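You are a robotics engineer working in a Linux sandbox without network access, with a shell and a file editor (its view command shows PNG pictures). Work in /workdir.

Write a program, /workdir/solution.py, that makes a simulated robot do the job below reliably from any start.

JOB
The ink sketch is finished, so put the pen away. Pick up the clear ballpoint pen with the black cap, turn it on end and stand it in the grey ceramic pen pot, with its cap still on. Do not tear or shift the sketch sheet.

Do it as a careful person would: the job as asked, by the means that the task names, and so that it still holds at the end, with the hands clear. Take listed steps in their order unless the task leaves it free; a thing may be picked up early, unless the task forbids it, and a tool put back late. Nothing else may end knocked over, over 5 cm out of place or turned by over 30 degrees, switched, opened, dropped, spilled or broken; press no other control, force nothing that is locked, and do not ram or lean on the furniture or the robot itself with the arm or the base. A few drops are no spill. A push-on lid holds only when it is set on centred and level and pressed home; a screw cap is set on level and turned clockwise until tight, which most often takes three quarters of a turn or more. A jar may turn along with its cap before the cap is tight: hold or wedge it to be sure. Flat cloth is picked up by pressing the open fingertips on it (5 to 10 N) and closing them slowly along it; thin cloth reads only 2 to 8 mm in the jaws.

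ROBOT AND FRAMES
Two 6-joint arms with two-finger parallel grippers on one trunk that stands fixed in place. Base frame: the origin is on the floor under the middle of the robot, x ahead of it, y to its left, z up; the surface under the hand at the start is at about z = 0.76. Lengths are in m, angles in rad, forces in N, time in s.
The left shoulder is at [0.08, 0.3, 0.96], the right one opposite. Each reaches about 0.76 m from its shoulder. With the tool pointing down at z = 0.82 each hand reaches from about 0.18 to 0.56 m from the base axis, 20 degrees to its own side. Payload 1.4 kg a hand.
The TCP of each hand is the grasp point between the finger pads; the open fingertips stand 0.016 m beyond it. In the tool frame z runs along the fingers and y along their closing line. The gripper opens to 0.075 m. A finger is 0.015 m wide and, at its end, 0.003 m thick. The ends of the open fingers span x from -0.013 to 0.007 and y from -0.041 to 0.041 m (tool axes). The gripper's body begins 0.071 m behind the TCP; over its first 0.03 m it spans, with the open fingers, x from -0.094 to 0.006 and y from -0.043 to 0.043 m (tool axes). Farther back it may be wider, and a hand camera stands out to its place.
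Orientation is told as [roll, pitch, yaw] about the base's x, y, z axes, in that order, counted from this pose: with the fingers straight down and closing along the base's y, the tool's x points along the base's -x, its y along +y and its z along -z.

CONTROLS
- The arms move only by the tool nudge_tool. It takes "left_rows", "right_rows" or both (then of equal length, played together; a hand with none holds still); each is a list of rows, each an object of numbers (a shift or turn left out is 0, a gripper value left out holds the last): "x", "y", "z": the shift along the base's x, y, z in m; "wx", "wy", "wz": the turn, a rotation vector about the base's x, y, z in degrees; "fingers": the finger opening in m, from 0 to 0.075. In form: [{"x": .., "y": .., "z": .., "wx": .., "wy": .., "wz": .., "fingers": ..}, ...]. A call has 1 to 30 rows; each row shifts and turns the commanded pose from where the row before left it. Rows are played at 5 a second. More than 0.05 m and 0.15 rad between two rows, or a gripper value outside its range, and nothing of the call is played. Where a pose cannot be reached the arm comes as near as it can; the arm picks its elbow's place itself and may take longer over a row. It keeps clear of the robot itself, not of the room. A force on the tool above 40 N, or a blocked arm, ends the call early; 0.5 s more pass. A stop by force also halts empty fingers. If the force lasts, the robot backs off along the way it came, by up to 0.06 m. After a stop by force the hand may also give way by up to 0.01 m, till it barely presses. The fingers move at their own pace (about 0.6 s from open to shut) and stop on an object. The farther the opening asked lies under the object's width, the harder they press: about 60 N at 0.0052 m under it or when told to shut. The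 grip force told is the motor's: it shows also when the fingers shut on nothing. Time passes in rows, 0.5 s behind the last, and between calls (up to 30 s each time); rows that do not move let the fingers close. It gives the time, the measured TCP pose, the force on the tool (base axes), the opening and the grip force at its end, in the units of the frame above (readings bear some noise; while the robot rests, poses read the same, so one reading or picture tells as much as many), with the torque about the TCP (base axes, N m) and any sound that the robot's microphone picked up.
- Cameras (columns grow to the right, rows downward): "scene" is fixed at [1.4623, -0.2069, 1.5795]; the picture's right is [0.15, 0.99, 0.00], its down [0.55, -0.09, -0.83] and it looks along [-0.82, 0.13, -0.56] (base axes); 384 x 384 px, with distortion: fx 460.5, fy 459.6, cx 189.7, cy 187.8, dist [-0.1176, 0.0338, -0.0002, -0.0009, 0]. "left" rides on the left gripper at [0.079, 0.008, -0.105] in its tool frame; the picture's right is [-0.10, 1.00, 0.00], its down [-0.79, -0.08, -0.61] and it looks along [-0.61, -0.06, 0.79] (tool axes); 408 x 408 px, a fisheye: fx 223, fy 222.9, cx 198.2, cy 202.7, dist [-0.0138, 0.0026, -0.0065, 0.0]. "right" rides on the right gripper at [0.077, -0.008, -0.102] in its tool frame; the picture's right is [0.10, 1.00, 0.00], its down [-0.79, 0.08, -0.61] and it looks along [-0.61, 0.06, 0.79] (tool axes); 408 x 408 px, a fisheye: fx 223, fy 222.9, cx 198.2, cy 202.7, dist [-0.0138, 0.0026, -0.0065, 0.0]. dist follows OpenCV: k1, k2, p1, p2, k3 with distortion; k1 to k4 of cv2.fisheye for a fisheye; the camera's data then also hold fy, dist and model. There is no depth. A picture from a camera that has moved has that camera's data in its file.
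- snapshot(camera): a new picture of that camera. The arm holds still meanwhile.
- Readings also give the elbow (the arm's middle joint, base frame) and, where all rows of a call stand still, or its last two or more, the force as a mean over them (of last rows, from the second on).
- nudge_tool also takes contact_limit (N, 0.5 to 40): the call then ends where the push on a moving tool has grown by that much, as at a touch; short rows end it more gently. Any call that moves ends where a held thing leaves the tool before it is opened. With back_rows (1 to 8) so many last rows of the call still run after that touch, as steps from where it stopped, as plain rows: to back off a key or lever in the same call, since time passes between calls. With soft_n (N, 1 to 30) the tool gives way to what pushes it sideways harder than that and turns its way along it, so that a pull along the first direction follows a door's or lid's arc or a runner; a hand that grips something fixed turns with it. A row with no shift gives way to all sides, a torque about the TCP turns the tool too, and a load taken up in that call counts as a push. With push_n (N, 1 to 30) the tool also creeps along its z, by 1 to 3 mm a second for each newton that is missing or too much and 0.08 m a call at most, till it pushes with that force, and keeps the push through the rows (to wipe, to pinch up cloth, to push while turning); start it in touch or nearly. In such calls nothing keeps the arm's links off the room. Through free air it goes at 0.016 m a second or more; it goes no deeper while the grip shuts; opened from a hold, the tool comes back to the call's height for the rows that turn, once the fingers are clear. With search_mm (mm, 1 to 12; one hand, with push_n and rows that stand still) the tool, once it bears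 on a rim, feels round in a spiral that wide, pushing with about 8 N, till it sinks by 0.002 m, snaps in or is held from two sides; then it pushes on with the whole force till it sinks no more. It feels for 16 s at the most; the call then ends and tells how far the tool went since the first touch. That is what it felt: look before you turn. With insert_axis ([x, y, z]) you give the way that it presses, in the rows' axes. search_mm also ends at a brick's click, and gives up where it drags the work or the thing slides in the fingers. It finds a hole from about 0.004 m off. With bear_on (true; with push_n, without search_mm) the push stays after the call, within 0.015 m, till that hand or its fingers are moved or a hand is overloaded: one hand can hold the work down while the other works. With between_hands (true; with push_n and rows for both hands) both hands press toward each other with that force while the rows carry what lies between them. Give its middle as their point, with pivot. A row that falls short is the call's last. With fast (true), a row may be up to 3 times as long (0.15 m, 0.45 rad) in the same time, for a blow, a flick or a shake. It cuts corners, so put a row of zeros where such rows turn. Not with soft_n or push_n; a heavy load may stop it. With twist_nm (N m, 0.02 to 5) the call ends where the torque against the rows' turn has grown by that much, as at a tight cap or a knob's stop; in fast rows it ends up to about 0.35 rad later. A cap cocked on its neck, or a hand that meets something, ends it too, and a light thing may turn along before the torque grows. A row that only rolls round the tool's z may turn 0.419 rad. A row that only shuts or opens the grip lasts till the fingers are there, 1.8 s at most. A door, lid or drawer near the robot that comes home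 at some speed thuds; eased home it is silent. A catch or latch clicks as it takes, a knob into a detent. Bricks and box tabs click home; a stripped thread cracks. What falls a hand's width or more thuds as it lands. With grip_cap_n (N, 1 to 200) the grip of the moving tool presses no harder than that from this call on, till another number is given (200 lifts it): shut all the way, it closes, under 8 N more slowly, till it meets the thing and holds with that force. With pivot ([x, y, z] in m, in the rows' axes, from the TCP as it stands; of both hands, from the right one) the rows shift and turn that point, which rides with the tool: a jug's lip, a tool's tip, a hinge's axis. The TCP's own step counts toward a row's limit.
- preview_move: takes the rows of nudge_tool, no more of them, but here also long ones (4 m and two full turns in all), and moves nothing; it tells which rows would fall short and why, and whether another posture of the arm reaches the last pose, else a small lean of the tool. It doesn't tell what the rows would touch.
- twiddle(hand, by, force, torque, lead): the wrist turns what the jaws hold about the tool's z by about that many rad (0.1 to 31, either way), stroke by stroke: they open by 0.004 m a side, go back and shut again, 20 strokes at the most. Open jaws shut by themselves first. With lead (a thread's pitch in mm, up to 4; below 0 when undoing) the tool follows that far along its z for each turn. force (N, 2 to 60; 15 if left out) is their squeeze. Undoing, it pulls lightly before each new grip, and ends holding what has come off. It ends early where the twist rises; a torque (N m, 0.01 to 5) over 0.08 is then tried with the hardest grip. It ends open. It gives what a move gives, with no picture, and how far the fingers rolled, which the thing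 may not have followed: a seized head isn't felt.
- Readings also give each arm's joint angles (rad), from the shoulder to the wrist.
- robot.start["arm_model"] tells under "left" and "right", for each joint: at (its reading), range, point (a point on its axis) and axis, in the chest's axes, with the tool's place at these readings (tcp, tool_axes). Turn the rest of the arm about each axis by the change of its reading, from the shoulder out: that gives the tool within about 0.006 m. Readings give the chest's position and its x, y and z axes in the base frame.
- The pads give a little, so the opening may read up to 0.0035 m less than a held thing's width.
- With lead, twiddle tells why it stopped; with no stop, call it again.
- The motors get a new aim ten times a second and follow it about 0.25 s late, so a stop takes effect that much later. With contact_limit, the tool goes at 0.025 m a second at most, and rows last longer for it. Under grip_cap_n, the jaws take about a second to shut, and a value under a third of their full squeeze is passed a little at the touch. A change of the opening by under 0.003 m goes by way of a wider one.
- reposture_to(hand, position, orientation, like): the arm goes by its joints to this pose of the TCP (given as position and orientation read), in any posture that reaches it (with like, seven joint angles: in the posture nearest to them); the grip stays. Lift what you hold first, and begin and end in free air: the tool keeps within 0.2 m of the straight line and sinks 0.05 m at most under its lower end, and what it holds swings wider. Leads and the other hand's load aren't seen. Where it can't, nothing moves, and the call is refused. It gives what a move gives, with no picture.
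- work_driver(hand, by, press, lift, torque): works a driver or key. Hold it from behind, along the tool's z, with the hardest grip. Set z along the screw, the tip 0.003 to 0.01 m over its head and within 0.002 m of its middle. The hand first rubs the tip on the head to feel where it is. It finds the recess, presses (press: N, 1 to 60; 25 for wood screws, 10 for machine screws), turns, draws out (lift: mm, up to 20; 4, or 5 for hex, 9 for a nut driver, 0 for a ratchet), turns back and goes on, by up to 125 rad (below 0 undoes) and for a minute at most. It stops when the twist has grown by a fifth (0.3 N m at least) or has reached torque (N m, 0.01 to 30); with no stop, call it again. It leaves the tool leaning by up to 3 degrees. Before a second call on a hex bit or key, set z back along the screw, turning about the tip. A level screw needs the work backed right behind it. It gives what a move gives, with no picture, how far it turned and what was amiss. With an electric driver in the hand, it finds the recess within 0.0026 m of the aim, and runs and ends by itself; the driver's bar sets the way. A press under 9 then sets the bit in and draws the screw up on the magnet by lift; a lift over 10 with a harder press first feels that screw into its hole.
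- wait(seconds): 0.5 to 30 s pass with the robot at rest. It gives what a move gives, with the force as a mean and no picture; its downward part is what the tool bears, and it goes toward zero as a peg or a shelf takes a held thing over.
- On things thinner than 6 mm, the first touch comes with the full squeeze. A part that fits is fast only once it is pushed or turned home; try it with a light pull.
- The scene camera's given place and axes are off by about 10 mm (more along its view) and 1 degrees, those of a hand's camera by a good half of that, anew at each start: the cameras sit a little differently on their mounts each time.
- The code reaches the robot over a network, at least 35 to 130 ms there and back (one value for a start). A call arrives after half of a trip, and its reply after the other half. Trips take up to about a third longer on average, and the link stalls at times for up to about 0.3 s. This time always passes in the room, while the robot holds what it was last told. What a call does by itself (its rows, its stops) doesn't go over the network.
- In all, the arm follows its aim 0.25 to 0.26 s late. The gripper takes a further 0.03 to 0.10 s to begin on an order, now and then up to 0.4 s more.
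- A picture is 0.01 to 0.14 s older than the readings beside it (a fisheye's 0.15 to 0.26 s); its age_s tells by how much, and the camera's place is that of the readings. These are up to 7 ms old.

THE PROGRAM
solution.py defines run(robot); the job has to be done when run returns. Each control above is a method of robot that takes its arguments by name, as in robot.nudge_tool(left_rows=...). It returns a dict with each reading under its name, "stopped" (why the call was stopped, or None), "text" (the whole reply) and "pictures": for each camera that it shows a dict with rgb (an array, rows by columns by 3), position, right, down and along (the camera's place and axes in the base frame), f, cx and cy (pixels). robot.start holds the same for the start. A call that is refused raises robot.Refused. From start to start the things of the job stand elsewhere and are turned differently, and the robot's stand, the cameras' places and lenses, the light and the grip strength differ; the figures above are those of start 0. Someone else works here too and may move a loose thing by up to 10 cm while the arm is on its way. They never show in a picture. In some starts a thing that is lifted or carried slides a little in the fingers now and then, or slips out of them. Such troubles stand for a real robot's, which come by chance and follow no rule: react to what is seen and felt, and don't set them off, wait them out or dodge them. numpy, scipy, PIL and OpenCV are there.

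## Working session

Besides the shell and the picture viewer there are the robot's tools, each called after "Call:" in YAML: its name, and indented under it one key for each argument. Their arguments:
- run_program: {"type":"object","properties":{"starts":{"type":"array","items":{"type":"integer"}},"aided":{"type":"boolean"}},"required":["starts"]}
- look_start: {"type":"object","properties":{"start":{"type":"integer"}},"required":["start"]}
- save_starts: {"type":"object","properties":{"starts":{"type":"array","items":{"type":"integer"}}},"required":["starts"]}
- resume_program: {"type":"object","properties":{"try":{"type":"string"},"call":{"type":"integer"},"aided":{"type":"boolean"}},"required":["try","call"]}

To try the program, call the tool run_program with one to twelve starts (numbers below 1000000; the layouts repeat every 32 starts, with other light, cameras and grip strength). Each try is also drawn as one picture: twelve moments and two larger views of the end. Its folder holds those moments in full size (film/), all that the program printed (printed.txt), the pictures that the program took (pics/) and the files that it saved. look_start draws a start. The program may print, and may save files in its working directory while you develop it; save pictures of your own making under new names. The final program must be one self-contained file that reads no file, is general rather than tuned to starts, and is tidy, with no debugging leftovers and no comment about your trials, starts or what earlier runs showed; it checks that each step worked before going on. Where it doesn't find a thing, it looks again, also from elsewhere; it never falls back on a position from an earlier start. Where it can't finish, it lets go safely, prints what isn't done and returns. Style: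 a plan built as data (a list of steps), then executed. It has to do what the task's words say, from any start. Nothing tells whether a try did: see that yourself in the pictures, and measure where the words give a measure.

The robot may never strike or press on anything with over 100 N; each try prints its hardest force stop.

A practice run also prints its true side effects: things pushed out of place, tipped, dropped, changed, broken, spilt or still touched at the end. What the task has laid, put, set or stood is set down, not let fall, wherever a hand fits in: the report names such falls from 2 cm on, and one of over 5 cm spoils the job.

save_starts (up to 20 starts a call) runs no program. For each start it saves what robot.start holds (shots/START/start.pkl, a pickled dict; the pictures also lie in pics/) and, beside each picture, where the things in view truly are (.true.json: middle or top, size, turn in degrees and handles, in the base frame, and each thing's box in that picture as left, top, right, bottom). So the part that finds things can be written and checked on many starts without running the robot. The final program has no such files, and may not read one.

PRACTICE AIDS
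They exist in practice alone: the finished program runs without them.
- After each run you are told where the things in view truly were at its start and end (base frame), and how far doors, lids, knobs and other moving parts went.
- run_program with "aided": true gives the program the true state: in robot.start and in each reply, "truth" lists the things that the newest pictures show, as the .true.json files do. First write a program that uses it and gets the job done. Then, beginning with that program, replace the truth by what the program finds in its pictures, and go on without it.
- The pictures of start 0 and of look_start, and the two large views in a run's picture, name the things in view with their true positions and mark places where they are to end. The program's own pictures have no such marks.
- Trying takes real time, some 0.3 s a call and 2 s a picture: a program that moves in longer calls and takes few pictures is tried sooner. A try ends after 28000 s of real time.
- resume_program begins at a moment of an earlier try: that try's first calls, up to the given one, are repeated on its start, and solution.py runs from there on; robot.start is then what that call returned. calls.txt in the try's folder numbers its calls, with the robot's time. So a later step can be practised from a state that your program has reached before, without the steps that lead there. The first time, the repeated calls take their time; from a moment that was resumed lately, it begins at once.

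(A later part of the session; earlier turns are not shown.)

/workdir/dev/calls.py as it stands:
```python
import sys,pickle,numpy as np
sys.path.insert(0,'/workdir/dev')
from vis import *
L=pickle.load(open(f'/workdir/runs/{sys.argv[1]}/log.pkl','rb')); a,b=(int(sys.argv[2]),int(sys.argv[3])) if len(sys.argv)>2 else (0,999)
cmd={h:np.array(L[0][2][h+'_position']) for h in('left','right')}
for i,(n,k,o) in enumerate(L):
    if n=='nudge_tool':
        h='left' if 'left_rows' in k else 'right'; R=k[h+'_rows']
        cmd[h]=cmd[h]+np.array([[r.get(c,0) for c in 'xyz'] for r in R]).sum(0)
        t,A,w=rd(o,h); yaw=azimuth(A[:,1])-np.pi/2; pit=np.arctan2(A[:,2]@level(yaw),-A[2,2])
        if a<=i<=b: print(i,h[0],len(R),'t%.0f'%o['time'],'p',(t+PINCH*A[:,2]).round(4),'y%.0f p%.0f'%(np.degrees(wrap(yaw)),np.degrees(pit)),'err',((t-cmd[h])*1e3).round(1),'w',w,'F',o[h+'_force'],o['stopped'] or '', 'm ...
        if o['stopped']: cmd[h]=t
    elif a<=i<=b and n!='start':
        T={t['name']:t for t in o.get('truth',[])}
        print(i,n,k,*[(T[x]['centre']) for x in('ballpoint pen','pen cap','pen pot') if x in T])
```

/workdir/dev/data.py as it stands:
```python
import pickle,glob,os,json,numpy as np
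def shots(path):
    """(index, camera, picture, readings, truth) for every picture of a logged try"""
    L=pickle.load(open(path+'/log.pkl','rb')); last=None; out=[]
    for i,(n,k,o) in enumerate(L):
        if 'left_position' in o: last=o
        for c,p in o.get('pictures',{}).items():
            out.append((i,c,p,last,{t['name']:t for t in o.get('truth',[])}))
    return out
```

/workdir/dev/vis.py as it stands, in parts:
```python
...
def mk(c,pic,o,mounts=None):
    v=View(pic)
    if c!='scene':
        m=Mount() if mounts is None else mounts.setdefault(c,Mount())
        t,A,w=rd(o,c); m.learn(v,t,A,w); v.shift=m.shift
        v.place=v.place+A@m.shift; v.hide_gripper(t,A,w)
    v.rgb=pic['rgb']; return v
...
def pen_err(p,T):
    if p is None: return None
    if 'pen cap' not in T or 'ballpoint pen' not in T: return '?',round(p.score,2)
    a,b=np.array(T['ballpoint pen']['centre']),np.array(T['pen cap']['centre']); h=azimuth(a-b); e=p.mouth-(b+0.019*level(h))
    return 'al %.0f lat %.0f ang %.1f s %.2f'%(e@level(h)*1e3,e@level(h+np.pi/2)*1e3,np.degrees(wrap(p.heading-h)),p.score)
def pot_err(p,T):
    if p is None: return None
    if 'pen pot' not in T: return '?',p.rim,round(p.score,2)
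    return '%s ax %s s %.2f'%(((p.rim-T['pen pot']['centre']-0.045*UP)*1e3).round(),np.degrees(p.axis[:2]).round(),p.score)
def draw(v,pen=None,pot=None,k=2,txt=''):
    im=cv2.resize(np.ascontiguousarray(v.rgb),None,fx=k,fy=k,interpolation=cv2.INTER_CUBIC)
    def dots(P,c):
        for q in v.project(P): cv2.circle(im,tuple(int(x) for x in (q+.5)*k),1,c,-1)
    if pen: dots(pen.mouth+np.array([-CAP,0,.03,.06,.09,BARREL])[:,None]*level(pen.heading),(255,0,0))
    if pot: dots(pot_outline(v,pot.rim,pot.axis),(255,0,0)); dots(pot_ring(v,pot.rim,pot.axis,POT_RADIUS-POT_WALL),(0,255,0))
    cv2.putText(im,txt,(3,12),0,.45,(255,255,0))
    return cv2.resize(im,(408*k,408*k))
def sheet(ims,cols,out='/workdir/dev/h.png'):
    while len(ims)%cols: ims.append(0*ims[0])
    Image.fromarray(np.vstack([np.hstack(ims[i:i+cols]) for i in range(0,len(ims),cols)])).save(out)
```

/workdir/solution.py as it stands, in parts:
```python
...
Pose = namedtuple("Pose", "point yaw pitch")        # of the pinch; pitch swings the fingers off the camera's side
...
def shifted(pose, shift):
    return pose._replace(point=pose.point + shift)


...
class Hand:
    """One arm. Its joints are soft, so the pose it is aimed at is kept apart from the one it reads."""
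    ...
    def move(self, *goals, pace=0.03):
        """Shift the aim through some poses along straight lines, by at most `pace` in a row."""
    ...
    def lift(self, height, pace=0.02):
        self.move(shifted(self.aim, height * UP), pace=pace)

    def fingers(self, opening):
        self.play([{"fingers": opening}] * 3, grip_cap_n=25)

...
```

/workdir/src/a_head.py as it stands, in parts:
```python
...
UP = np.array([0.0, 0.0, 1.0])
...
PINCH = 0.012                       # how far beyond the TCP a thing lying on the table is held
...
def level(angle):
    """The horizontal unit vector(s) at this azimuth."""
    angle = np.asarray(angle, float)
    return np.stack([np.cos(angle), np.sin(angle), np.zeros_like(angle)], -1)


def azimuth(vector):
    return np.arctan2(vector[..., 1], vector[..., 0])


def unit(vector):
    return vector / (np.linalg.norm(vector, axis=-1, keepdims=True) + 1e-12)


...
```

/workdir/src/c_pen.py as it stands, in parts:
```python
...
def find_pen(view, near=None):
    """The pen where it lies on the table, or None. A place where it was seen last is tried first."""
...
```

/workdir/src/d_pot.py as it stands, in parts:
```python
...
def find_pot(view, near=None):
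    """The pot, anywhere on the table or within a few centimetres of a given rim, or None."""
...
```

```bash
cd /workdir && python dev/track.py 009_start7 009_start0 009_start2 009_start4 009_start5 009_start6; grep -h "entry off\|floor\|pot seen" runs/009_start7/notes.txt
```

```text
== 009_start7
[0] POT [ 0.475 -0.31   0.805]
[0] PEN [0.512 0.141 0.765] [0.484 0.207 0.766] | pick: left hand | table error 2.5
[45] held l tip(tool) [-89.  -4.  34.] ang 11 tip [0.532 0.077 0.795] w 0.0064 | lay: left hand
[47] held l tip(tool) [-88.  -5.  31.] ang 11 tip [0.361 0.006 0.816] w 0.0064 | lay error 2.3
[66] PEN [0.38  0.078 0.764] [0.397 0.147 0.765] | pick: left hand | table error -0.9
[106] held l tip(tool) [97. 11. 32.] ang 12 tip [0.36  0.009 0.8  ] w 0.0065 | stand: left hand
[109] held l tip(tool) [115.  15.  33.] ang 10 tip [ 0.422 -0.23   0.874] w 0.0065
[111] held l tip(tool) [115.  16.  31.] ang 9 tip [ 0.44  -0.256  0.874] w 0.0065
[115] held l tip(tool) [116.  16.  31.] ang 10 tip [ 0.451 -0.273  0.867] w 0.0065
[119] held l tip(tool) [119.  20.  31.] ang 10 tip [ 0.496 -0.344  0.861] w 0.0065
[136] held l tip(tool) [118.  20.  30.] ang 10 tip [ 0.495 -0.345  0.83 ] w 0.0065 | entry off [ 12. -22. -20.]
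[137] POT [ 0.464 -0.283  0.805] | floor True [-1. -3.  1.]
[152] held l tip(tool) [118.  20.  30.] ang 10 tip [ 0.483 -0.327  0.766] w 0.0065
[155] POT [ 0.463 -0.281  0.805] | confirm: left hand
[156] PEN [ 0.437 -0.361  0.765] [ 0.417 -0.293  0.766] | setback: the left hand did not finish its move (out of reach) | pick: right hand
[174] POT [ 0.479 -0.28   0.805] | setback: the right hand did not finish its move (held back) | pick: right hand | setback: the right hand did not finish its move (held back) | pick: right hand | table error 1.9
[215] held r tip(tool) [-71.  -1.   3.] ang -9 tip [ 0.453 -0.429  0.801] w 0.0066 | lay: right hand
[218] held r tip(tool) [-84.   1.   1.] ang -8 tip [0.376 0.036 0.816] w 0.0065 | lay error 0.6
[238] PEN [ 0.389 -0.035  0.765] [ 0.402 -0.105  0.766] | pick: right hand | table error -2.9
[279] held r tip(tool) [106.  -2.  50.] ang 22 tip [0.369 0.035 0.802] w 0.0067 | stand: right hand
[281] held r tip(tool) [78. -0. 42.] ang 28 tip [ 0.367 -0.303  0.901] w 0.0067
[283] held r tip(tool) [78. -1. 43.] ang 27 tip [ 0.389 -0.284  0.894] w 0.0067
[286] held r tip(tool) [73. -0. 42.] ang 28 tip [ 0.413 -0.282  0.851] w 0.0067
[290] held r tip(tool) [73.  1. 42.] ang 28 tip [ 0.49  -0.277  0.857] w 0.0067
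[306] held r tip(tool) [73.  1. 41.] ang 27 tip [ 0.489 -0.277  0.826] w 0.0067 | entry off [  0.   2. -22.] | floor True [ 7.  1. -1.]
[326] held r tip(tool) [70.  1. 41.] ang 27 tip [ 0.501 -0.278  0.764] w 0.0067 | confirm: right hand
[330] PEN [ 0.469 -0.286  0.826] [ 0.431 -0.289  0.887] | park: right hand | the pen stands in the pot
== 009_start0
[0] POT [ 0.665 -0.274  0.805]
[0] PEN [0.512 0.141 0.765] [0.484 0.207 0.766] | pick: left hand | table error 7.0
[43] held l tip(tool) [-82.   2.  51.] ang 21 tip [0.531 0.075 0.797] w 0.0065 | lay: left hand
[45] held l tip(tool) [-75.  11.  53.] ang 22 tip [ 0.434 -0.1    0.808] w 0.0065 | lay error 8.7
[63] PEN [ 0.4   -0.042  0.765] [0.363 0.02  0.765] | pick: right hand | table error 10.4
[97] held r tip(tool) [88. 20. 56.] ang 20 tip [ 0.436 -0.108  0.8  ] w 0.0066 | stand: right hand
[100] held r tip(tool) [92. 10. 38.] ang 20 tip [ 0.571 -0.279  0.883] w 0.0065
[103] held r tip(tool) [88.  9. 36.] ang 20 tip [ 0.595 -0.279  0.856] w 0.0065
[107] held r tip(tool) [88.  8. 37.] ang 20 tip [ 0.67  -0.276  0.858] w 0.0065
[125] held r tip(tool) [87.  9. 37.] ang 20 tip [ 0.671 -0.274  0.827] w 0.0065 | entry off [  1.  -5. -20.] | floor True [ 4. -0.  3.]
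[140] held r tip(tool) [87.  9. 37.] ang 20 tip [ 0.675 -0.27   0.764] w 0.0065 | confirm: right hand
[144] PEN [ 0.657 -0.281  0.826] [ 0.622 -0.297  0.887] | park: right hand | the pen stands in the pot
== 009_start2
[0] POT [ 0.721 -0.24   0.805]
[0] PEN [0.562 0.141 0.765] [0.534 0.207 0.766] | pick: left hand | table error 2.4
[45] held l tip(tool) [-84.  -2.  49.] ang 22 tip [0.58  0.075 0.792] w 0.0063 | lay: left hand
[47] held l tip(tool) [-82.   0.  50.] ang 22 tip [ 0.476 -0.064  0.809] w 0.0063 | lay error 3.4
[68] PEN [ 0.436 -0.011  0.765] [0.392 0.045 0.765] | pick: right hand | table error 7.6
[103] held r tip(tool) [96. 13. 56.] ang 20 tip [ 0.477 -0.073  0.798] w 0.0066 | stand: right hand
[106] held r tip(tool) [97.  4. 45.] ang 20 tip [ 0.634 -0.246  0.879] w 0.0066
[109] held r tip(tool) [96.  7. 44.] ang 20 tip [ 0.657 -0.243  0.864] w 0.0066
[113] held r tip(tool) [96.  8. 44.] ang 20 tip [ 0.726 -0.24   0.866] w 0.0066
[130] held r tip(tool) [96.  8. 45.] ang 20 tip [ 0.727 -0.241  0.832] w 0.0066 | entry off [  2.  -4. -17.] | floor True [ 4. -1.  0.]
[145] held r tip(tool) [95.  6. 44.] ang 20 tip [ 0.731 -0.241  0.764] w 0.0066 | confirm: right hand
[149] PEN [ 0.713 -0.248  0.826] [ 0.68  -0.266  0.887] | park: right hand | the pen stands in the pot
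== 009_start4
[0] POT [ 0.504 -0.363  0.805]
[0] PEN [0.462 0.141 0.765] [0.434 0.207 0.766] | pick: left hand | table error 0.1
[47] held l tip(tool) [-98.  -3.  16.] ang 2 tip [0.485 0.075 0.797] w 0.0065 | lay: left hand
[49] held l tip(tool) [-99.  -7.  15.] ang 1 tip [ 0.378 -0.073  0.818] w 0.0065 | lay error 0.8
[69] PEN [ 0.345 -0.007  0.764] [0.312 0.056 0.765] | pick: right hand | table error 1.1
[106] held r tip(tool) [107.  -8.  56.] ang 21 tip [ 0.377 -0.076  0.801] w 0.0065 | stand: right hand
[109] held r tip(tool) [108.   0.  56.] ang 20 tip [ 0.431 -0.346  0.868] w 0.0065
[113] held r tip(tool) [109.   1.  57.] ang 20 tip [ 0.451 -0.355  0.858] w 0.0065
[117] held r tip(tool) [109.   1.  58.] ang 21 tip [ 0.519 -0.364  0.865] w 0.0065
[134] held r tip(tool) [109.   1.  56.] ang 20 tip [ 0.518 -0.364  0.834] w 0.0065 | entry off [  4.  -1. -12.] | floor True [ 5. -2.  3.]
[150] held r tip(tool) [108.   0.  56.] ang 20 tip [ 0.523 -0.366  0.764] w 0.0065 | confirm: right hand
[154] PEN [ 0.495 -0.357  0.826] [ 0.46  -0.342  0.887] | park: right hand | the pen stands in the pot
== 009_start5
[0] POT [0.548 0.016 0.805]
[0] PEN [0.263 0.391 0.765] [0.196 0.418 0.766] | pick: left hand | table error 8.4
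[43] held l tip(tool) [-66.   5.  -1.] ang -19 tip [0.324 0.362 0.808] w 0.0068 | lay: left hand
[45] held l tip(tool) [-65.   2.  -7.] ang -17 tip [0.496 0.194 0.817] w 0.0068 | lay error 1.6
[64] PEN [0.464 0.13  0.765] [0.431 0.066 0.765] | pick: left hand | table error 4.9
[100] held l tip(tool) [87. -9. 49.] ang 20 tip [0.493 0.198 0.802] w 0.0068 | stand: left hand
[102] held l tip(tool) [83. -9. 41.] ang 23 tip [0.479 0.07  0.894] w 0.0068
[105] held l tip(tool) [79. -9. 39.] ang 22 tip [0.497 0.054 0.86 ] w 0.0068
[109] held l tip(tool) [ 80. -10.  40.] ang 23 tip [0.558 0.011 0.864] w 0.0068
[127] held l tip(tool) [80. -8. 38.] ang 22 tip [0.558 0.012 0.831] w 0.0068 | entry off [  1.  -0. -21.] | floor True [ 3. -2. -2.]
[144] held l tip(tool) [79. -8. 39.] ang 23 tip [0.561 0.009 0.764] w 0.0068 | confirm: left hand
[148] PEN [0.542 0.025 0.826] [0.519 0.056 0.886] | park: left hand | the pen stands in the pot
== 009_start6
[0] POT [ 0.677 -0.296  0.805]
[0] PEN [0.562 0.141 0.765] [0.534 0.207 0.766] | pick: left hand | table error 1.4
[48] held l tip(tool) [-83.   1.  47.] ang 21 tip [0.582 0.075 0.793] w 0.0064 | lay: left hand
[50] held l tip(tool) [-82.  -1.  51.] ang 23 tip [ 0.474 -0.082  0.801] w 0.0064 | lay error 2.8
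[70] PEN [ 0.433 -0.029  0.764] [0.386 0.026 0.765] | pick: right hand | table error 3.8
[107] held r tip(tool) [96. -3. 53.] ang 20 tip [ 0.474 -0.091  0.798] w 0.0066 | stand: right hand
[110] held r tip(tool) [97. -4. 49.] ang 21 tip [ 0.594 -0.308  0.875] w 0.0066
[113] held r tip(tool) [96. -4. 48.] ang 21 tip [ 0.617 -0.297  0.863] w 0.0066
[117] held r tip(tool) [97. -2. 48.] ang 21 tip [ 0.686 -0.295  0.867] w 0.0066
[134] held r tip(tool) [96. -3. 49.] ang 21 tip [ 0.687 -0.295  0.833] w 0.0066 | entry off [  3.   0. -14.] | floor True [3. 1. 3.]
[148] held r tip(tool) [97. -4. 50.] ang 21 tip [ 0.69  -0.295  0.764] w 0.0066 | confirm: right hand
[152] PEN [ 0.666 -0.297  0.826] [ 0.629 -0.292  0.887] | park: right hand | the pen stands in the pot
[109]   pot seen [ 0.474 -0.336  0.837] s 0.67
[111]   pot seen [ 0.472 -0.334  0.867] s 0.74
[115]   pot seen [ 0.474 -0.351  0.867] s 0.66
[136]   pot seen [ 0.463 -0.328  0.87 ] s 0.59
[136]   entry off [ 12. -22. -20.]
[151]   floor True [-1. -3.  1.]
[281]   pot seen [ 0.481 -0.278  0.818] s 0.88
[283]   pot seen [ 0.481 -0.278  0.82 ] s 0.88
[286]   pot seen [ 0.488 -0.278  0.82 ] s 0.88
[306]   pot seen [ 0.487 -0.28   0.826] s 0.86
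[306]   entry off [  0.   2. -22.]
[325]   floor True [ 7.  1. -1.]
```

View /workdir/runs/009_start7/film.png

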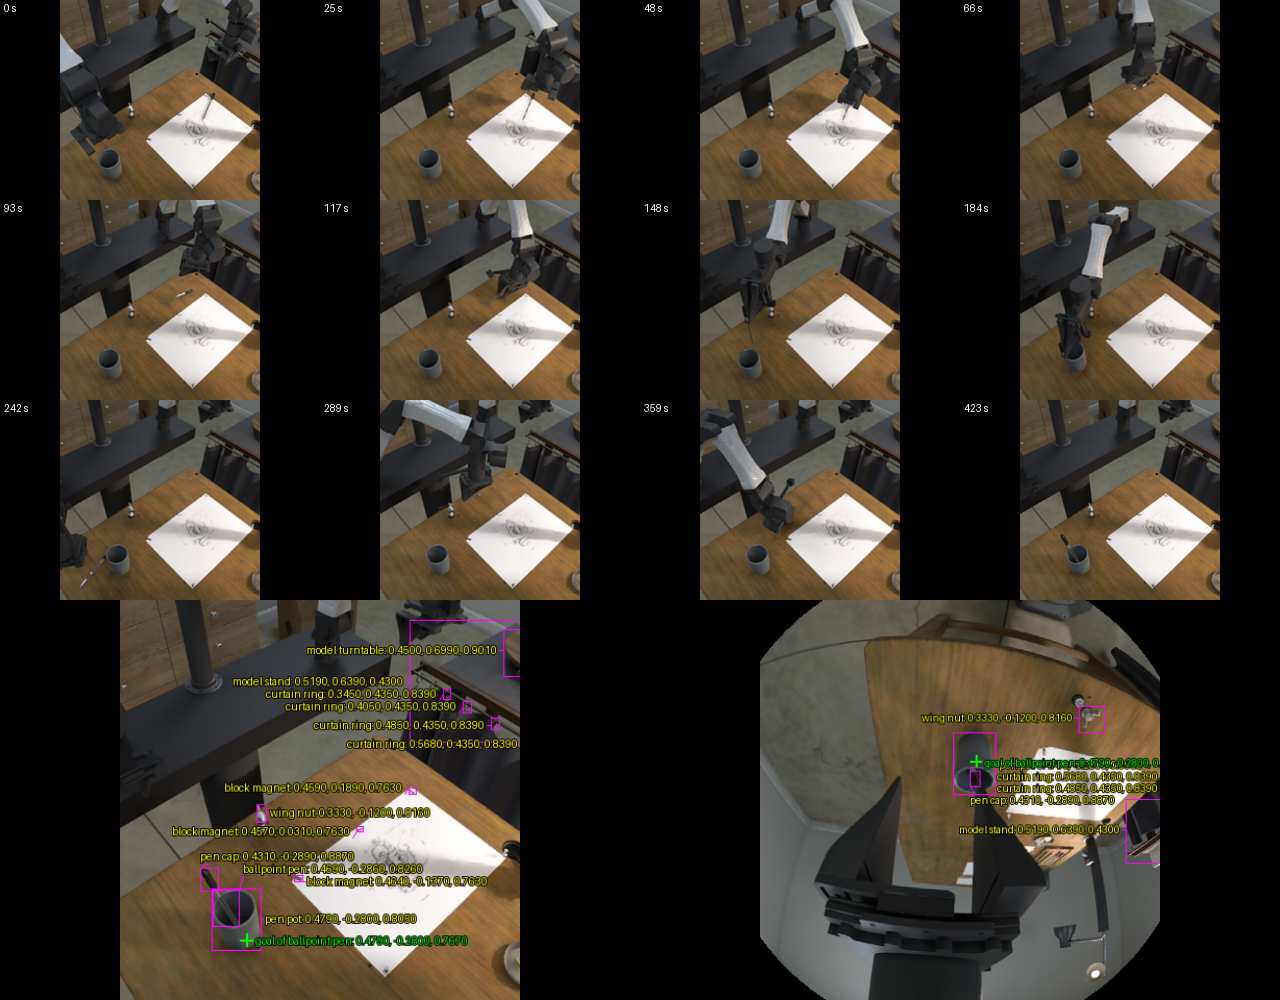

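```bash
cd /workdir && cat > dev/show.py <<'EOF'
"""show.py run idx... : pictures with pot fit / pen fit"""
from vis import *
def views(run):
    mounts={}; out={}
    for i,c,p,o,T in shots('/workdir/runs/'+run):
        if i: out[i]=(mk(c,p,o,mounts),c,o,T)
    return out
if __name__=='__main__':
    ims=[]; mode=sys.argv[1]; V=None
    for a in sys.argv[2:]:
        if 'start' in a: V=views(a); run=a; continue
        v,c,o,T=V[int(a)]; pen=pot=None
        if mode=='pot': pot=find_pot(v,np.array(T['pen pot']['centre'])+.045*UP) if 'pen pot' in T else find_pot(v); t=pot_err(pot,T)
        elif mode=='pen': pen=find_pen(v); t=pen_err(pen,T)
        else: t=''
        ims.append(draw(v,pen,pot,k=2,txt=f'{run} {a} {t}'))
    ims=[cv2.resize(i,(544,544),interpolation=cv2.INTER_AREA) if len(ims)<=6 else cv2.resize(i,(420,420),interpolation=cv2.INTER_AREA) for i in ims]
    sheet(ims,3 if len(ims)<=6 else 4)
EOF
cd dev; python show.py pot 009_start7 109 111 115 136 281 306; python calls.py 009_start7 155 180
```

```text
155 l 11 t190 p [ 0.4075 -0.2487  0.8735] y-57 p87 err [-0.8 -1.2 -9.3] w 0.0502 F [2.7, -4.3, -2.2]  m0.062
156 snapshot {'camera': 'left'} [0.437, -0.361, 0.765] [0.417, -0.293, 0.766] [0.463, -0.281, 0.805]
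157 l 6 t192 p [ 0.4086 -0.246   0.97  ] y-57 p87 err [  0.3   1.5 -12.8] w 0.0502 F [-0.1, 0.5, -2.3]  m0.093
158 l 10 t194 p [ 0.4097 -0.2468  0.9872] y-57 p50 err [0.6 1.9 2.7] w 0.0502 F [-4.4, 6.6, -1.9]  m0.001 left hand out of reach, approached as far as the arm can: row 8 (row 8: the arm is stretched; short by 0.001 m and 0.07 rad)
159 l 29 t201 p [0.3177 0.329  0.9948] y0 p11 err [-1.6  0.8 -2.5] w 0.0502 F [-3.0, -1.8, -2.6]  m0.034
160 r 7 t203 p [ 0.3774 -0.2505  1.0445] y0 p31 err [-2.3 -0.6 -5.4] w 0.075 F [-1.0, -0.9, -2.7]  m0.058
161 snapshot {'camera': 'right'} [0.437, -0.361, 0.765] [0.417, -0.293, 0.766] [0.463, -0.281, 0.805]
162 r 12 t207 p [ 0.3398 -0.1223  1.0301] y35 p12 err [-0.3 -2.3  0.1] w 0.075 F [-2.8, -2.2, -1.7]  m0.018
163 snapshot {'camera': 'right'} [0.437, -0.361, 0.765] [0.417, -0.293, 0.766] [0.463, -0.281, 0.805]
164 r 13 t211 p [ 0.3196 -0.331   0.9981] y-0 p12 err [-0.4 -0.9 -1.9] w 0.075 F [-1.8, 0.4, -1.7]  m0.034
165 l 9 t214 p [0.376  0.2216 1.0249] y-19 p21 err [-3.2  3.4 -2.4] w 0.0502 F [-2.8, 1.2, -2.5]  m0.043
166 snapshot {'camera': 'left'} [0.437, -0.361, 0.765] [0.417, -0.293, 0.766] [0.463, -0.281, 0.805]
167 l 10 t217 p [0.2978 0.3192 1.005 ] y0 p5 err [-1.5  1.1 -2.4] w 0.0502 F [-3.5, 0.3, -2.7]  m0.018
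168 snapshot {'camera': 'left'} [0.437, -0.361, 0.765] [0.417, -0.293, 0.766] [0.463, -0.281, 0.805]
169 r 24 t224 p [ 0.3981 -0.3363  0.8362] y105 p-19 err [ 0.2 -0.1  1.2] w 0.075 F [-0.3, -1.3, 2.0]  m0.049
170 r 3 t228 p [ 0.3987 -0.3366  0.8364] y105 p-20 err [ 0.8 -0.3  1.4] w 0.0341 F [-0.2, 0.1, 1.2]  m0.049
171 snapshot {'camera': 'right'} [0.437, -0.361, 0.765] [0.417, -0.293, 0.766] [0.463, -0.281, 0.805]
172 r 2 t229 p [ 0.4185 -0.3444  0.8358] y105 p-20 err [-1.4  0.5  0.8] w 0.0341 F [-3.4, -0.5, 1.2]  m0.045
173 r 2 t230 p [ 0.4212 -0.3444  0.83  ] y105 p-20 err [1.2 0.5 5. ] w 0.034 F [-0.7, 0.9, 2.5]  m0.045
174 r 8 t232 p [ 0.4374 -0.3499  0.8254] y105 p-24 err [16.6 -4.4 30.1] w 0.0338 F [-4.0, 0.6, 12.3]  m0.046
175 snapshot {'camera': 'right'} [0.437, -0.361, 0.765] [0.417, -0.293, 0.766] [0.479, -0.28, 0.805]
176 r 2 t233 p [ 0.4374 -0.3486  0.8244] y104 p-26 err [30.6 -9.7 39.3] w 0.034 F [-1.9, -0.3, 15.8]  m0.051
177 r 2 t234 p [ 0.4349 -0.3495  0.8307] y104 p-26 err [ 28.2 -10.5  39.9] w 0.0338 F [-4.9, -1.7, 14.2]  m0.051
178 r 30 t242 p [ 0.4089 -0.3637  0.8495] y-36 p3 err [1.2 0.5 2.2] w 0.0341 F [-1.8, 1.2, -0.9]  m0.074
179 r 13 t246 p [ 0.4289 -0.3716  0.8347] y-75 p-10 err [-0.5  0.9  1.9] w 0.0341 F [-4.7, 1.6, -0.4]  m0.056
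180 r 3 t247 p [ 0.4289 -0.3716  0.8347] y-75 p-10 err [-0.5  0.9  1.9] w 0.0341 F [-3.3, 2.6, 0.9]  m0.056
```

View /workdir/dev/h.png

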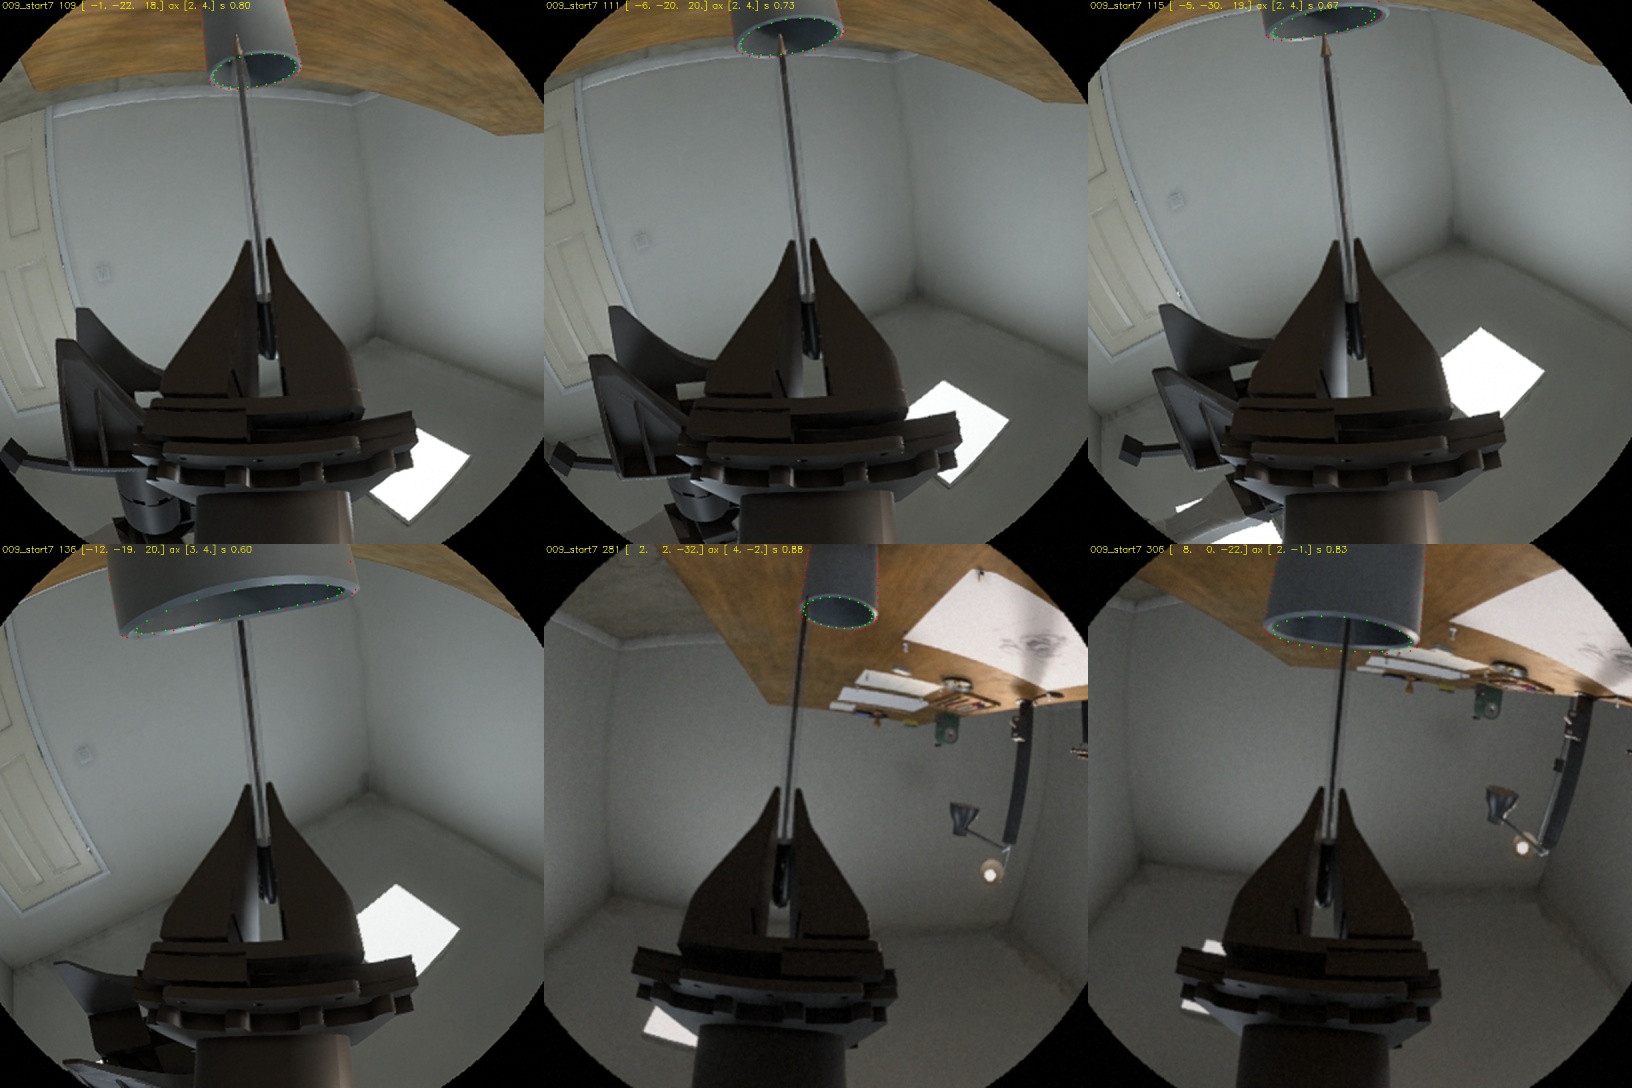

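```bash
cd /workdir/dev && cat > t_rel.py <<'EOF'
from show import *
for run in sys.argv[1:]:
    V=views(run); row=[]
    lean=np.radians(20)
    for i,(v,c,o,T) in V.items():
        if c=='scene' or not all(k in T for k in('pen pot','ballpoint pen','pen cap')): continue
        t,A,w=rd(o,c)
        if not(0.003<w<0.02) or A[2,2]<-0.85: continue
        p,q=np.array(T['ballpoint pen']['centre']),np.array(T['pen cap']['centre']); u=unit(p-q); tip=p+.073*u; rim=np.array(T['pen pot']['centre'])+.045*UP
        lean=np.radians(10 if (run,c)==('009_start7','left') else 20)
        tm=t+PINCH*A[:,2]+0.1*(np.cos(lean)*A[:,0]+np.sin(lean)*A[:,2])
        yaw=azimuth(A[:,1])-np.pi/2; B=np.array([level(yaw),level(yaw+np.pi/2),UP])
        pot=find_pot(v,rim+(tm-tip))
        if pot is None: row.append(f'{i}: none'); continue
        row.append(f'{i}: {(B@((pot.rim-tm)-(rim-tip))*1e3).round().astype(int)} ax{np.degrees(B@pot.axis)[:2].round().astype(int)} s{pot.score:.2f}')
    print(run,np.round(v.shift*1e3),' | '.join(row))
EOF
python t_rel.py 008_start1 009_start{0,2,4,5,6,7}; python show.py pot 009_start0 100 103 107 125 009_start4 109 113 117 134 009_start5 102 105 109 127
```

```text
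008_start1 [ -6.  -1. -10.] 114: [ 8 -1 -3] ax[-2  0] s0.88 | 118: [ 7  1 -1] ax[-1  0] s0.88 | 122: [ 7  1 -2] ax[0 1] s0.88 | 139: [ 6  1 -2] ax[-1 -1] s0.88 | 155: none
009_start0 [  9.  -6. -10.] 100: [  1  -1 -11] ax[3 4] s0.86 | 103: [ 3  0 -9] ax[3 5] s0.84 | 107: [ 0  2 -3] ax[4 5] s0.88 | 125: [ 4  5 -3] ax[5 5] s0.83 | 140: [ 7 10 -6] ax[-1  4] s0.68
009_start2 [-3. -0.  2.] 106: [ 4 -1 -3] ax[1 3] s0.87 | 109: [ 4 -1 -2] ax[1 3] s0.87 | 113: [ 2 -1  0] ax[0 2] s0.88 | 130: [ 3  2 -1] ax[2 3] s0.87 | 145: none
009_start4 [ 5. -3. -1.] 109: [13 -1 -3] ax[-3 -2] s0.98 | 113: [14  1 -1] ax[-3 -2] s0.88 | 117: [12  2 -3] ax[-2 -1] s0.88 | 134: [10  1 -4] ax[-3 -1] s0.88 | 150: [ 7 -2 -6] ax[-6 -2] s0.62
009_start5 [-4.  3. -0.] 102: [ 7  2 -6] ax[ 3 -3] s0.87 | 105: [10  2 -3] ax[ 4 -3] s0.83 | 109: [-3  6  7] ax[4 2] s0.78 | 127: [9 1 2] ax[ 4 -3] s0.83 | 144: [11 -3  0] ax[-1 -3] s0.60
009_start6 [-1.  3.  1.] 110: [ 8 -1 -2] ax[-1 -1] s0.88 | 113: [ 8  0 -1] ax[ 0 -2] s0.86 | 117: [ 6  3 -1] ax[ 0 -1] s0.88 | 134: [ 7  1 -3] ax[ 0 -2] s0.88 | 148: none
009_start7 [ 0. 10.  2.] 109: [15  2  1] ax[-2  3] s0.80 | 111: [11  0  3] ax[-2  4] s0.73 | 115: [39 -9 -2] ax[-3  1] s0.67 | 119: none | 136: [9 0 0] ax[-2  5] s0.59 | 152: none | 281: [  8   2 -17] ax[ 4 -2] s0.88 | 283: [  7   1 -14] ax[ 5 -1] s0.88 | 286: [13  1 -9] ax[ 5 -2] s0.88 | 290: [ 9  0 -2] ax[ 6 -1] s0.88 | 306: [11  0 -2] ax[ 7 -1] s0.86 | 326: [18 -3 -3] ax[ 2 -2] s0.61
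```

View /workdir/dev/h.png

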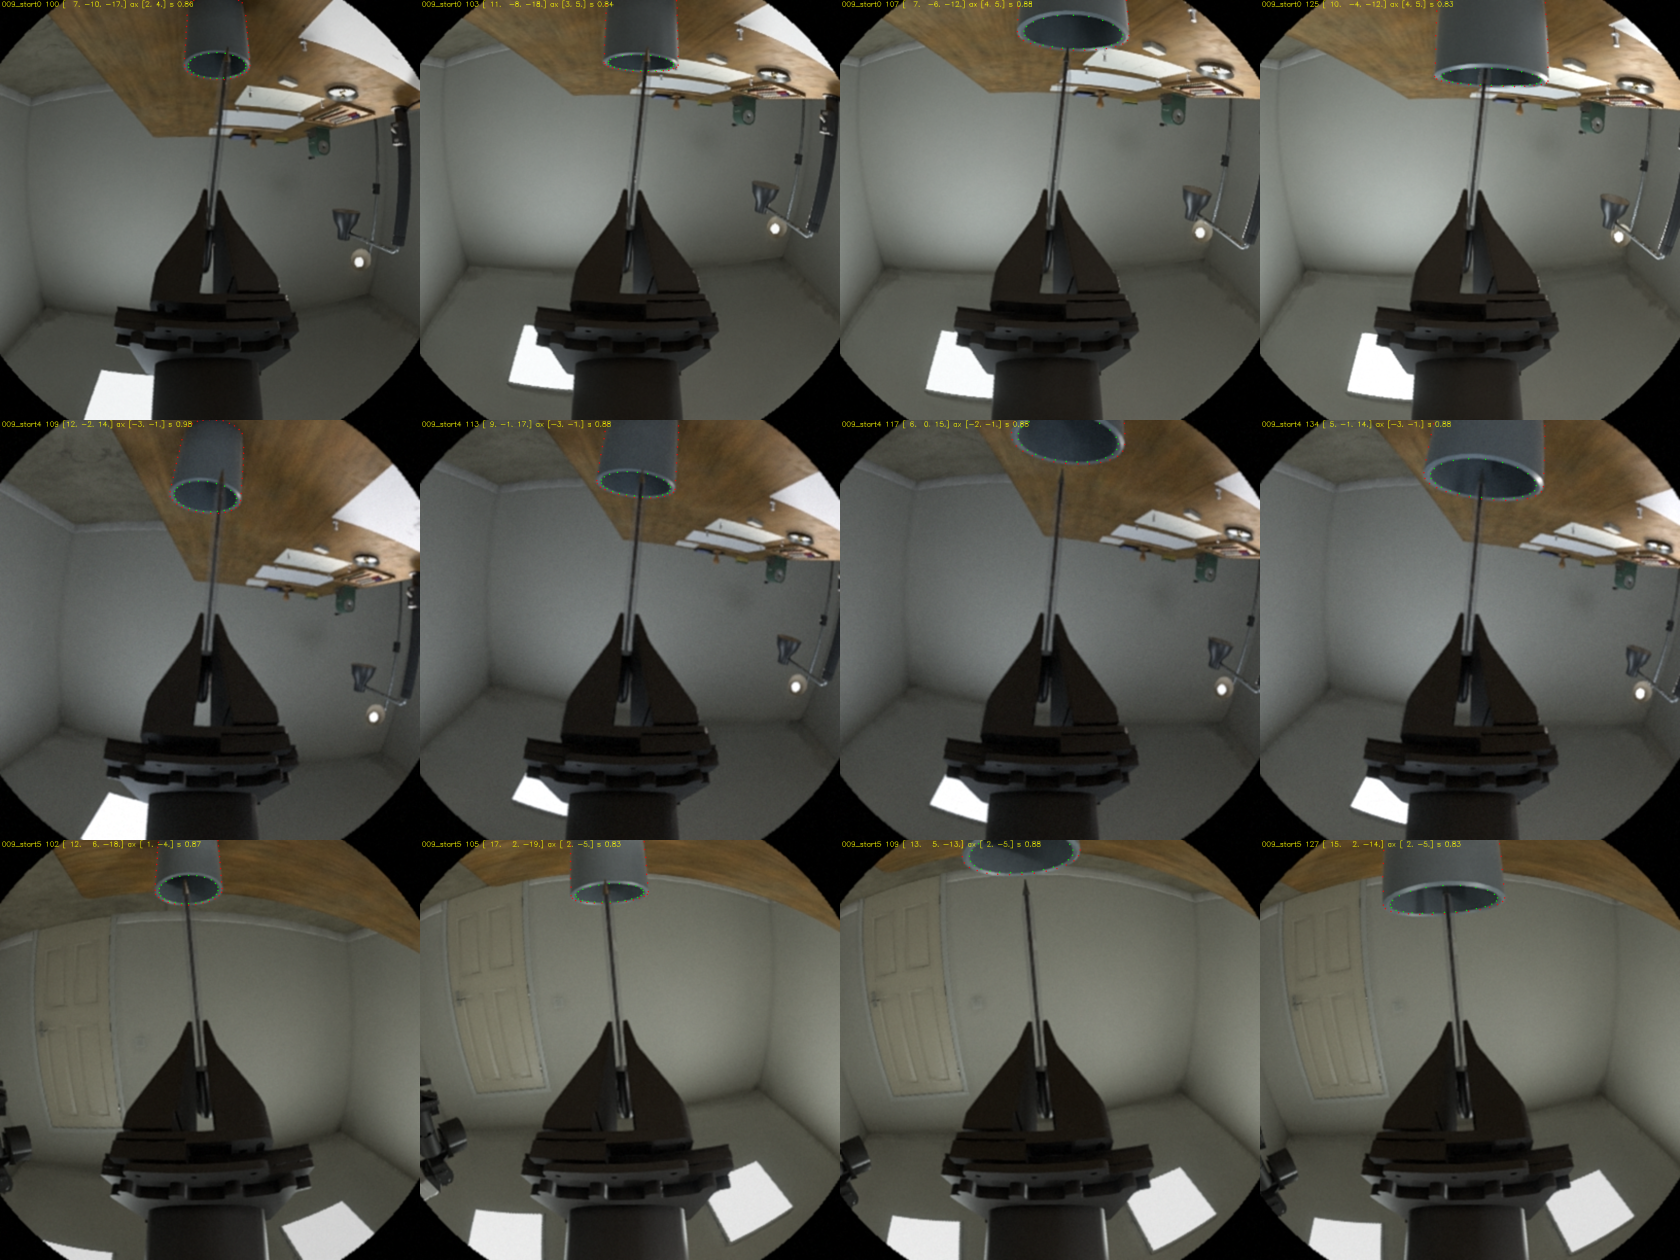

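```bash
cd /workdir && cat > dev/x1.py <<'EOF'

def run(robot):
    h=Hand(robot,'right')
    def say(t):
        o=robot.snapshot(camera='scene'); T={x['name']:x for x in o['truth']}
        print(t,T['ballpoint pen']['centre'],T['ballpoint pen']['tilt'],T['pen pot']['centre'])
    h.aim_tcp=h.aim_tcp-0.008*UP
    p=h.aim
    h.lift(0.012)
    h.move(shifted(h.aim,-0.012*level(p.yaw)))
    h.lift(-0.010,pace=0.003)
    say('moved')
    p=h.aim; d=np.radians(11)
    h.move(Pose(p.point-0.1*np.sin(d)*level(p.yaw)-0.1*(1-np.cos(d))*UP,p.yaw,p.pitch+d),pace=0.004)
    say('leaned')
    h.fingers(0.05); say('open')
    h.move(shifted(h.aim,-0.09*h.aim_axes[:,2]),pace=0.01); say('back')
    robot.wait(seconds=20); say('later')
EOF
cat src/*.py dev/x1.py > solution.py; grep -n "^1[34][0-9]" runs/009_start0/calls.txt | cut -c1-150 | head -30; wc -l runs/009_start0/calls.txt
```

```text
130:130 169.1 s nudge_tool
131:131 170.1 s nudge_tool
132:132 171.1 s nudge_tool
133:133 172.1 s nudge_tool
134:134 173.0 s nudge_tool
135:135 174.0 s nudge_tool
136:136 175.0 s nudge_tool
137:137 175.9 s nudge_tool
138:138 176.9 s nudge_tool
139:139 177.9 s nudge_tool
140:140 177.9 s snapshot
141:141 178.9 s nudge_tool
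142:142 180.3 s nudge_tool
143:143 183.1 s nudge_tool
144:144 183.1 s snapshot
145:145 184.9 s nudge_tool
146:146 186.9 s nudge_tool
147:147 186.9 s snapshot
148:148 190.2 s nudge_tool
148 runs/009_start0/calls.txt
```

Call:
resume_program:
  try: "009_start0"
  call: 139
  aided: true

```text
start 0: the program ran to its end; ended at 208 s after 12 calls; force stops 0; side effects: none; picture: runs/010_start0/film.png
truly, at the start (base frame, m): ballpoint pen middle [0.512, 0.141, 0.765], turned -51.0 degrees; pen pot middle [0.665, -0.274, 0.805], turned 172.0 degrees; model stand middle [0.519, 0.639, 0.43], turned 0.0 degrees; curtain ring middle [0.405, 0.435, 0.839], slid to 0.0 (shut 0.0, open -0.15); curtain ring middle [0.345, 0.435, 0.839], slid to -0.0 (shut 0.0, open -0.094); curtain ring middle [0.485, 0.435, 0.839], slid to 0.0 (shut 0.0, open -0.226); pen cap middle [0.484, 0.207, 0.766], turned -50.0 degrees; curtain ring middle [0.303, 0.435, 0.839], slid to -0.0 (shut 0.0, open -0.056); block magnet middle [0.46, 0.19, 0.763], turned 3.0 degrees; curtain ring middle [0.26, 0.435, 0.839], slid to -0.0 (shut 0.0, open -0.017); wing nut middle [0.333, -0.12, 0.816], turned 0.0 degrees; washer middle [0.333, -0.12, 0.804], turned 0.0 degrees; washer middle [0.333, -0.12, 0.802], turned 0.0 degrees; hex lock nut middle [0.333, -0.12, 0.797], turned 0.0 degrees; block magnet middle [0.464, -0.137, 0.763], turned 24.0 degrees; curtain ring middle [0.646, 0.435, 0.839], slid to 0.0 (shut 0.0, open -0.379)
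truly, at the end (base frame, m): ballpoint pen middle [0.654, -0.276, 0.826], turned 152.0 degrees; pen pot middle [0.665, -0.274, 0.805], turned 172.0 degrees; model stand middle [0.519, 0.639, 0.43], turned 0.0 degrees; pen cap middle [0.622, -0.298, 0.887], turned 152.0 degrees; block magnet middle [0.464, -0.137, 0.763], turned 24.0 degrees; curtain ring middle [0.303, 0.435, 0.839], slid to -0.0 (shut 0.0, open -0.056); curtain ring middle [0.345, 0.435, 0.839], slid to -0.0 (shut 0.0, open -0.094); curtain ring middle [0.26, 0.435, 0.839], slid to -0.0 (shut 0.0, open -0.017); curtain ring middle [0.405, 0.435, 0.839], slid to 0.0 (shut 0.0, open -0.15); push pin middle [0.696, -0.145, 0.773], turned 0.0 degrees; wing nut middle [0.333, -0.12, 0.816], turned 0.0 degrees; curtain ring middle [0.485, 0.435, 0.839], slid to 0.0 (shut 0.0, open -0.226); hex lock nut middle [0.333, -0.12, 0.797], turned 0.0 degrees; block magnet middle [0.46, 0.189, 0.763], turned 3.0 degrees; sketch sheet middle [0.575, 0.025, 0.76], its own corners [[0.461, -0.15, 0.76], [0.7, -0.15, 0.76], [0.7, 0.2, 0.76], [0.45, 0.2, 0.76]], 100% lying open; block magnet middle [0.458, 0.031, 0.763], turned 76.0 degrees
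truly, parts that move: curtain ring slides from 0 (shut) to -150 (open) mm: 0 at the start, 0 to 0 on the way, 0 at the end; curtain ring slides from 0 (shut) to -94 (open) mm: -0 at the start, -0 to -0 on the way, -0 at the end; curtain ring slides from 0 (shut) to -226 (open) mm: 0 at the start, 0 to 0 on the way, 0 at the end; curtain ring slides from 0 (shut) to -56 (open) mm: -0 at the start, -0 to -0 on the way, -0 at the end; curtain ring slides from 0 (shut) to -17 (open) mm: -0 at the start, -0 to -0 on the way, -0 at the end; curtain ring slides from 0 (shut) to -379 (open) mm: 0 at the start, 0 to 0 on the way, 0 at the end; desk lamp switch turns from -22 (shut) to 22 (open) degrees: -22 at the start, -22 to -22 on the way, -22 at the end
moved [0.658, -0.277, 0.837] 5 [0.665, -0.274, 0.805]
leaned [0.643, -0.276, 0.835] 13 [0.665, -0.274, 0.805]
open [0.654, -0.276, 0.826] 32 [0.665, -0.274, 0.805]
back [0.654, -0.276, 0.826] 32 [0.665, -0.274, 0.805]
later [0.654, -0.276, 0.826] 32 [0.665, -0.274, 0.805]
```

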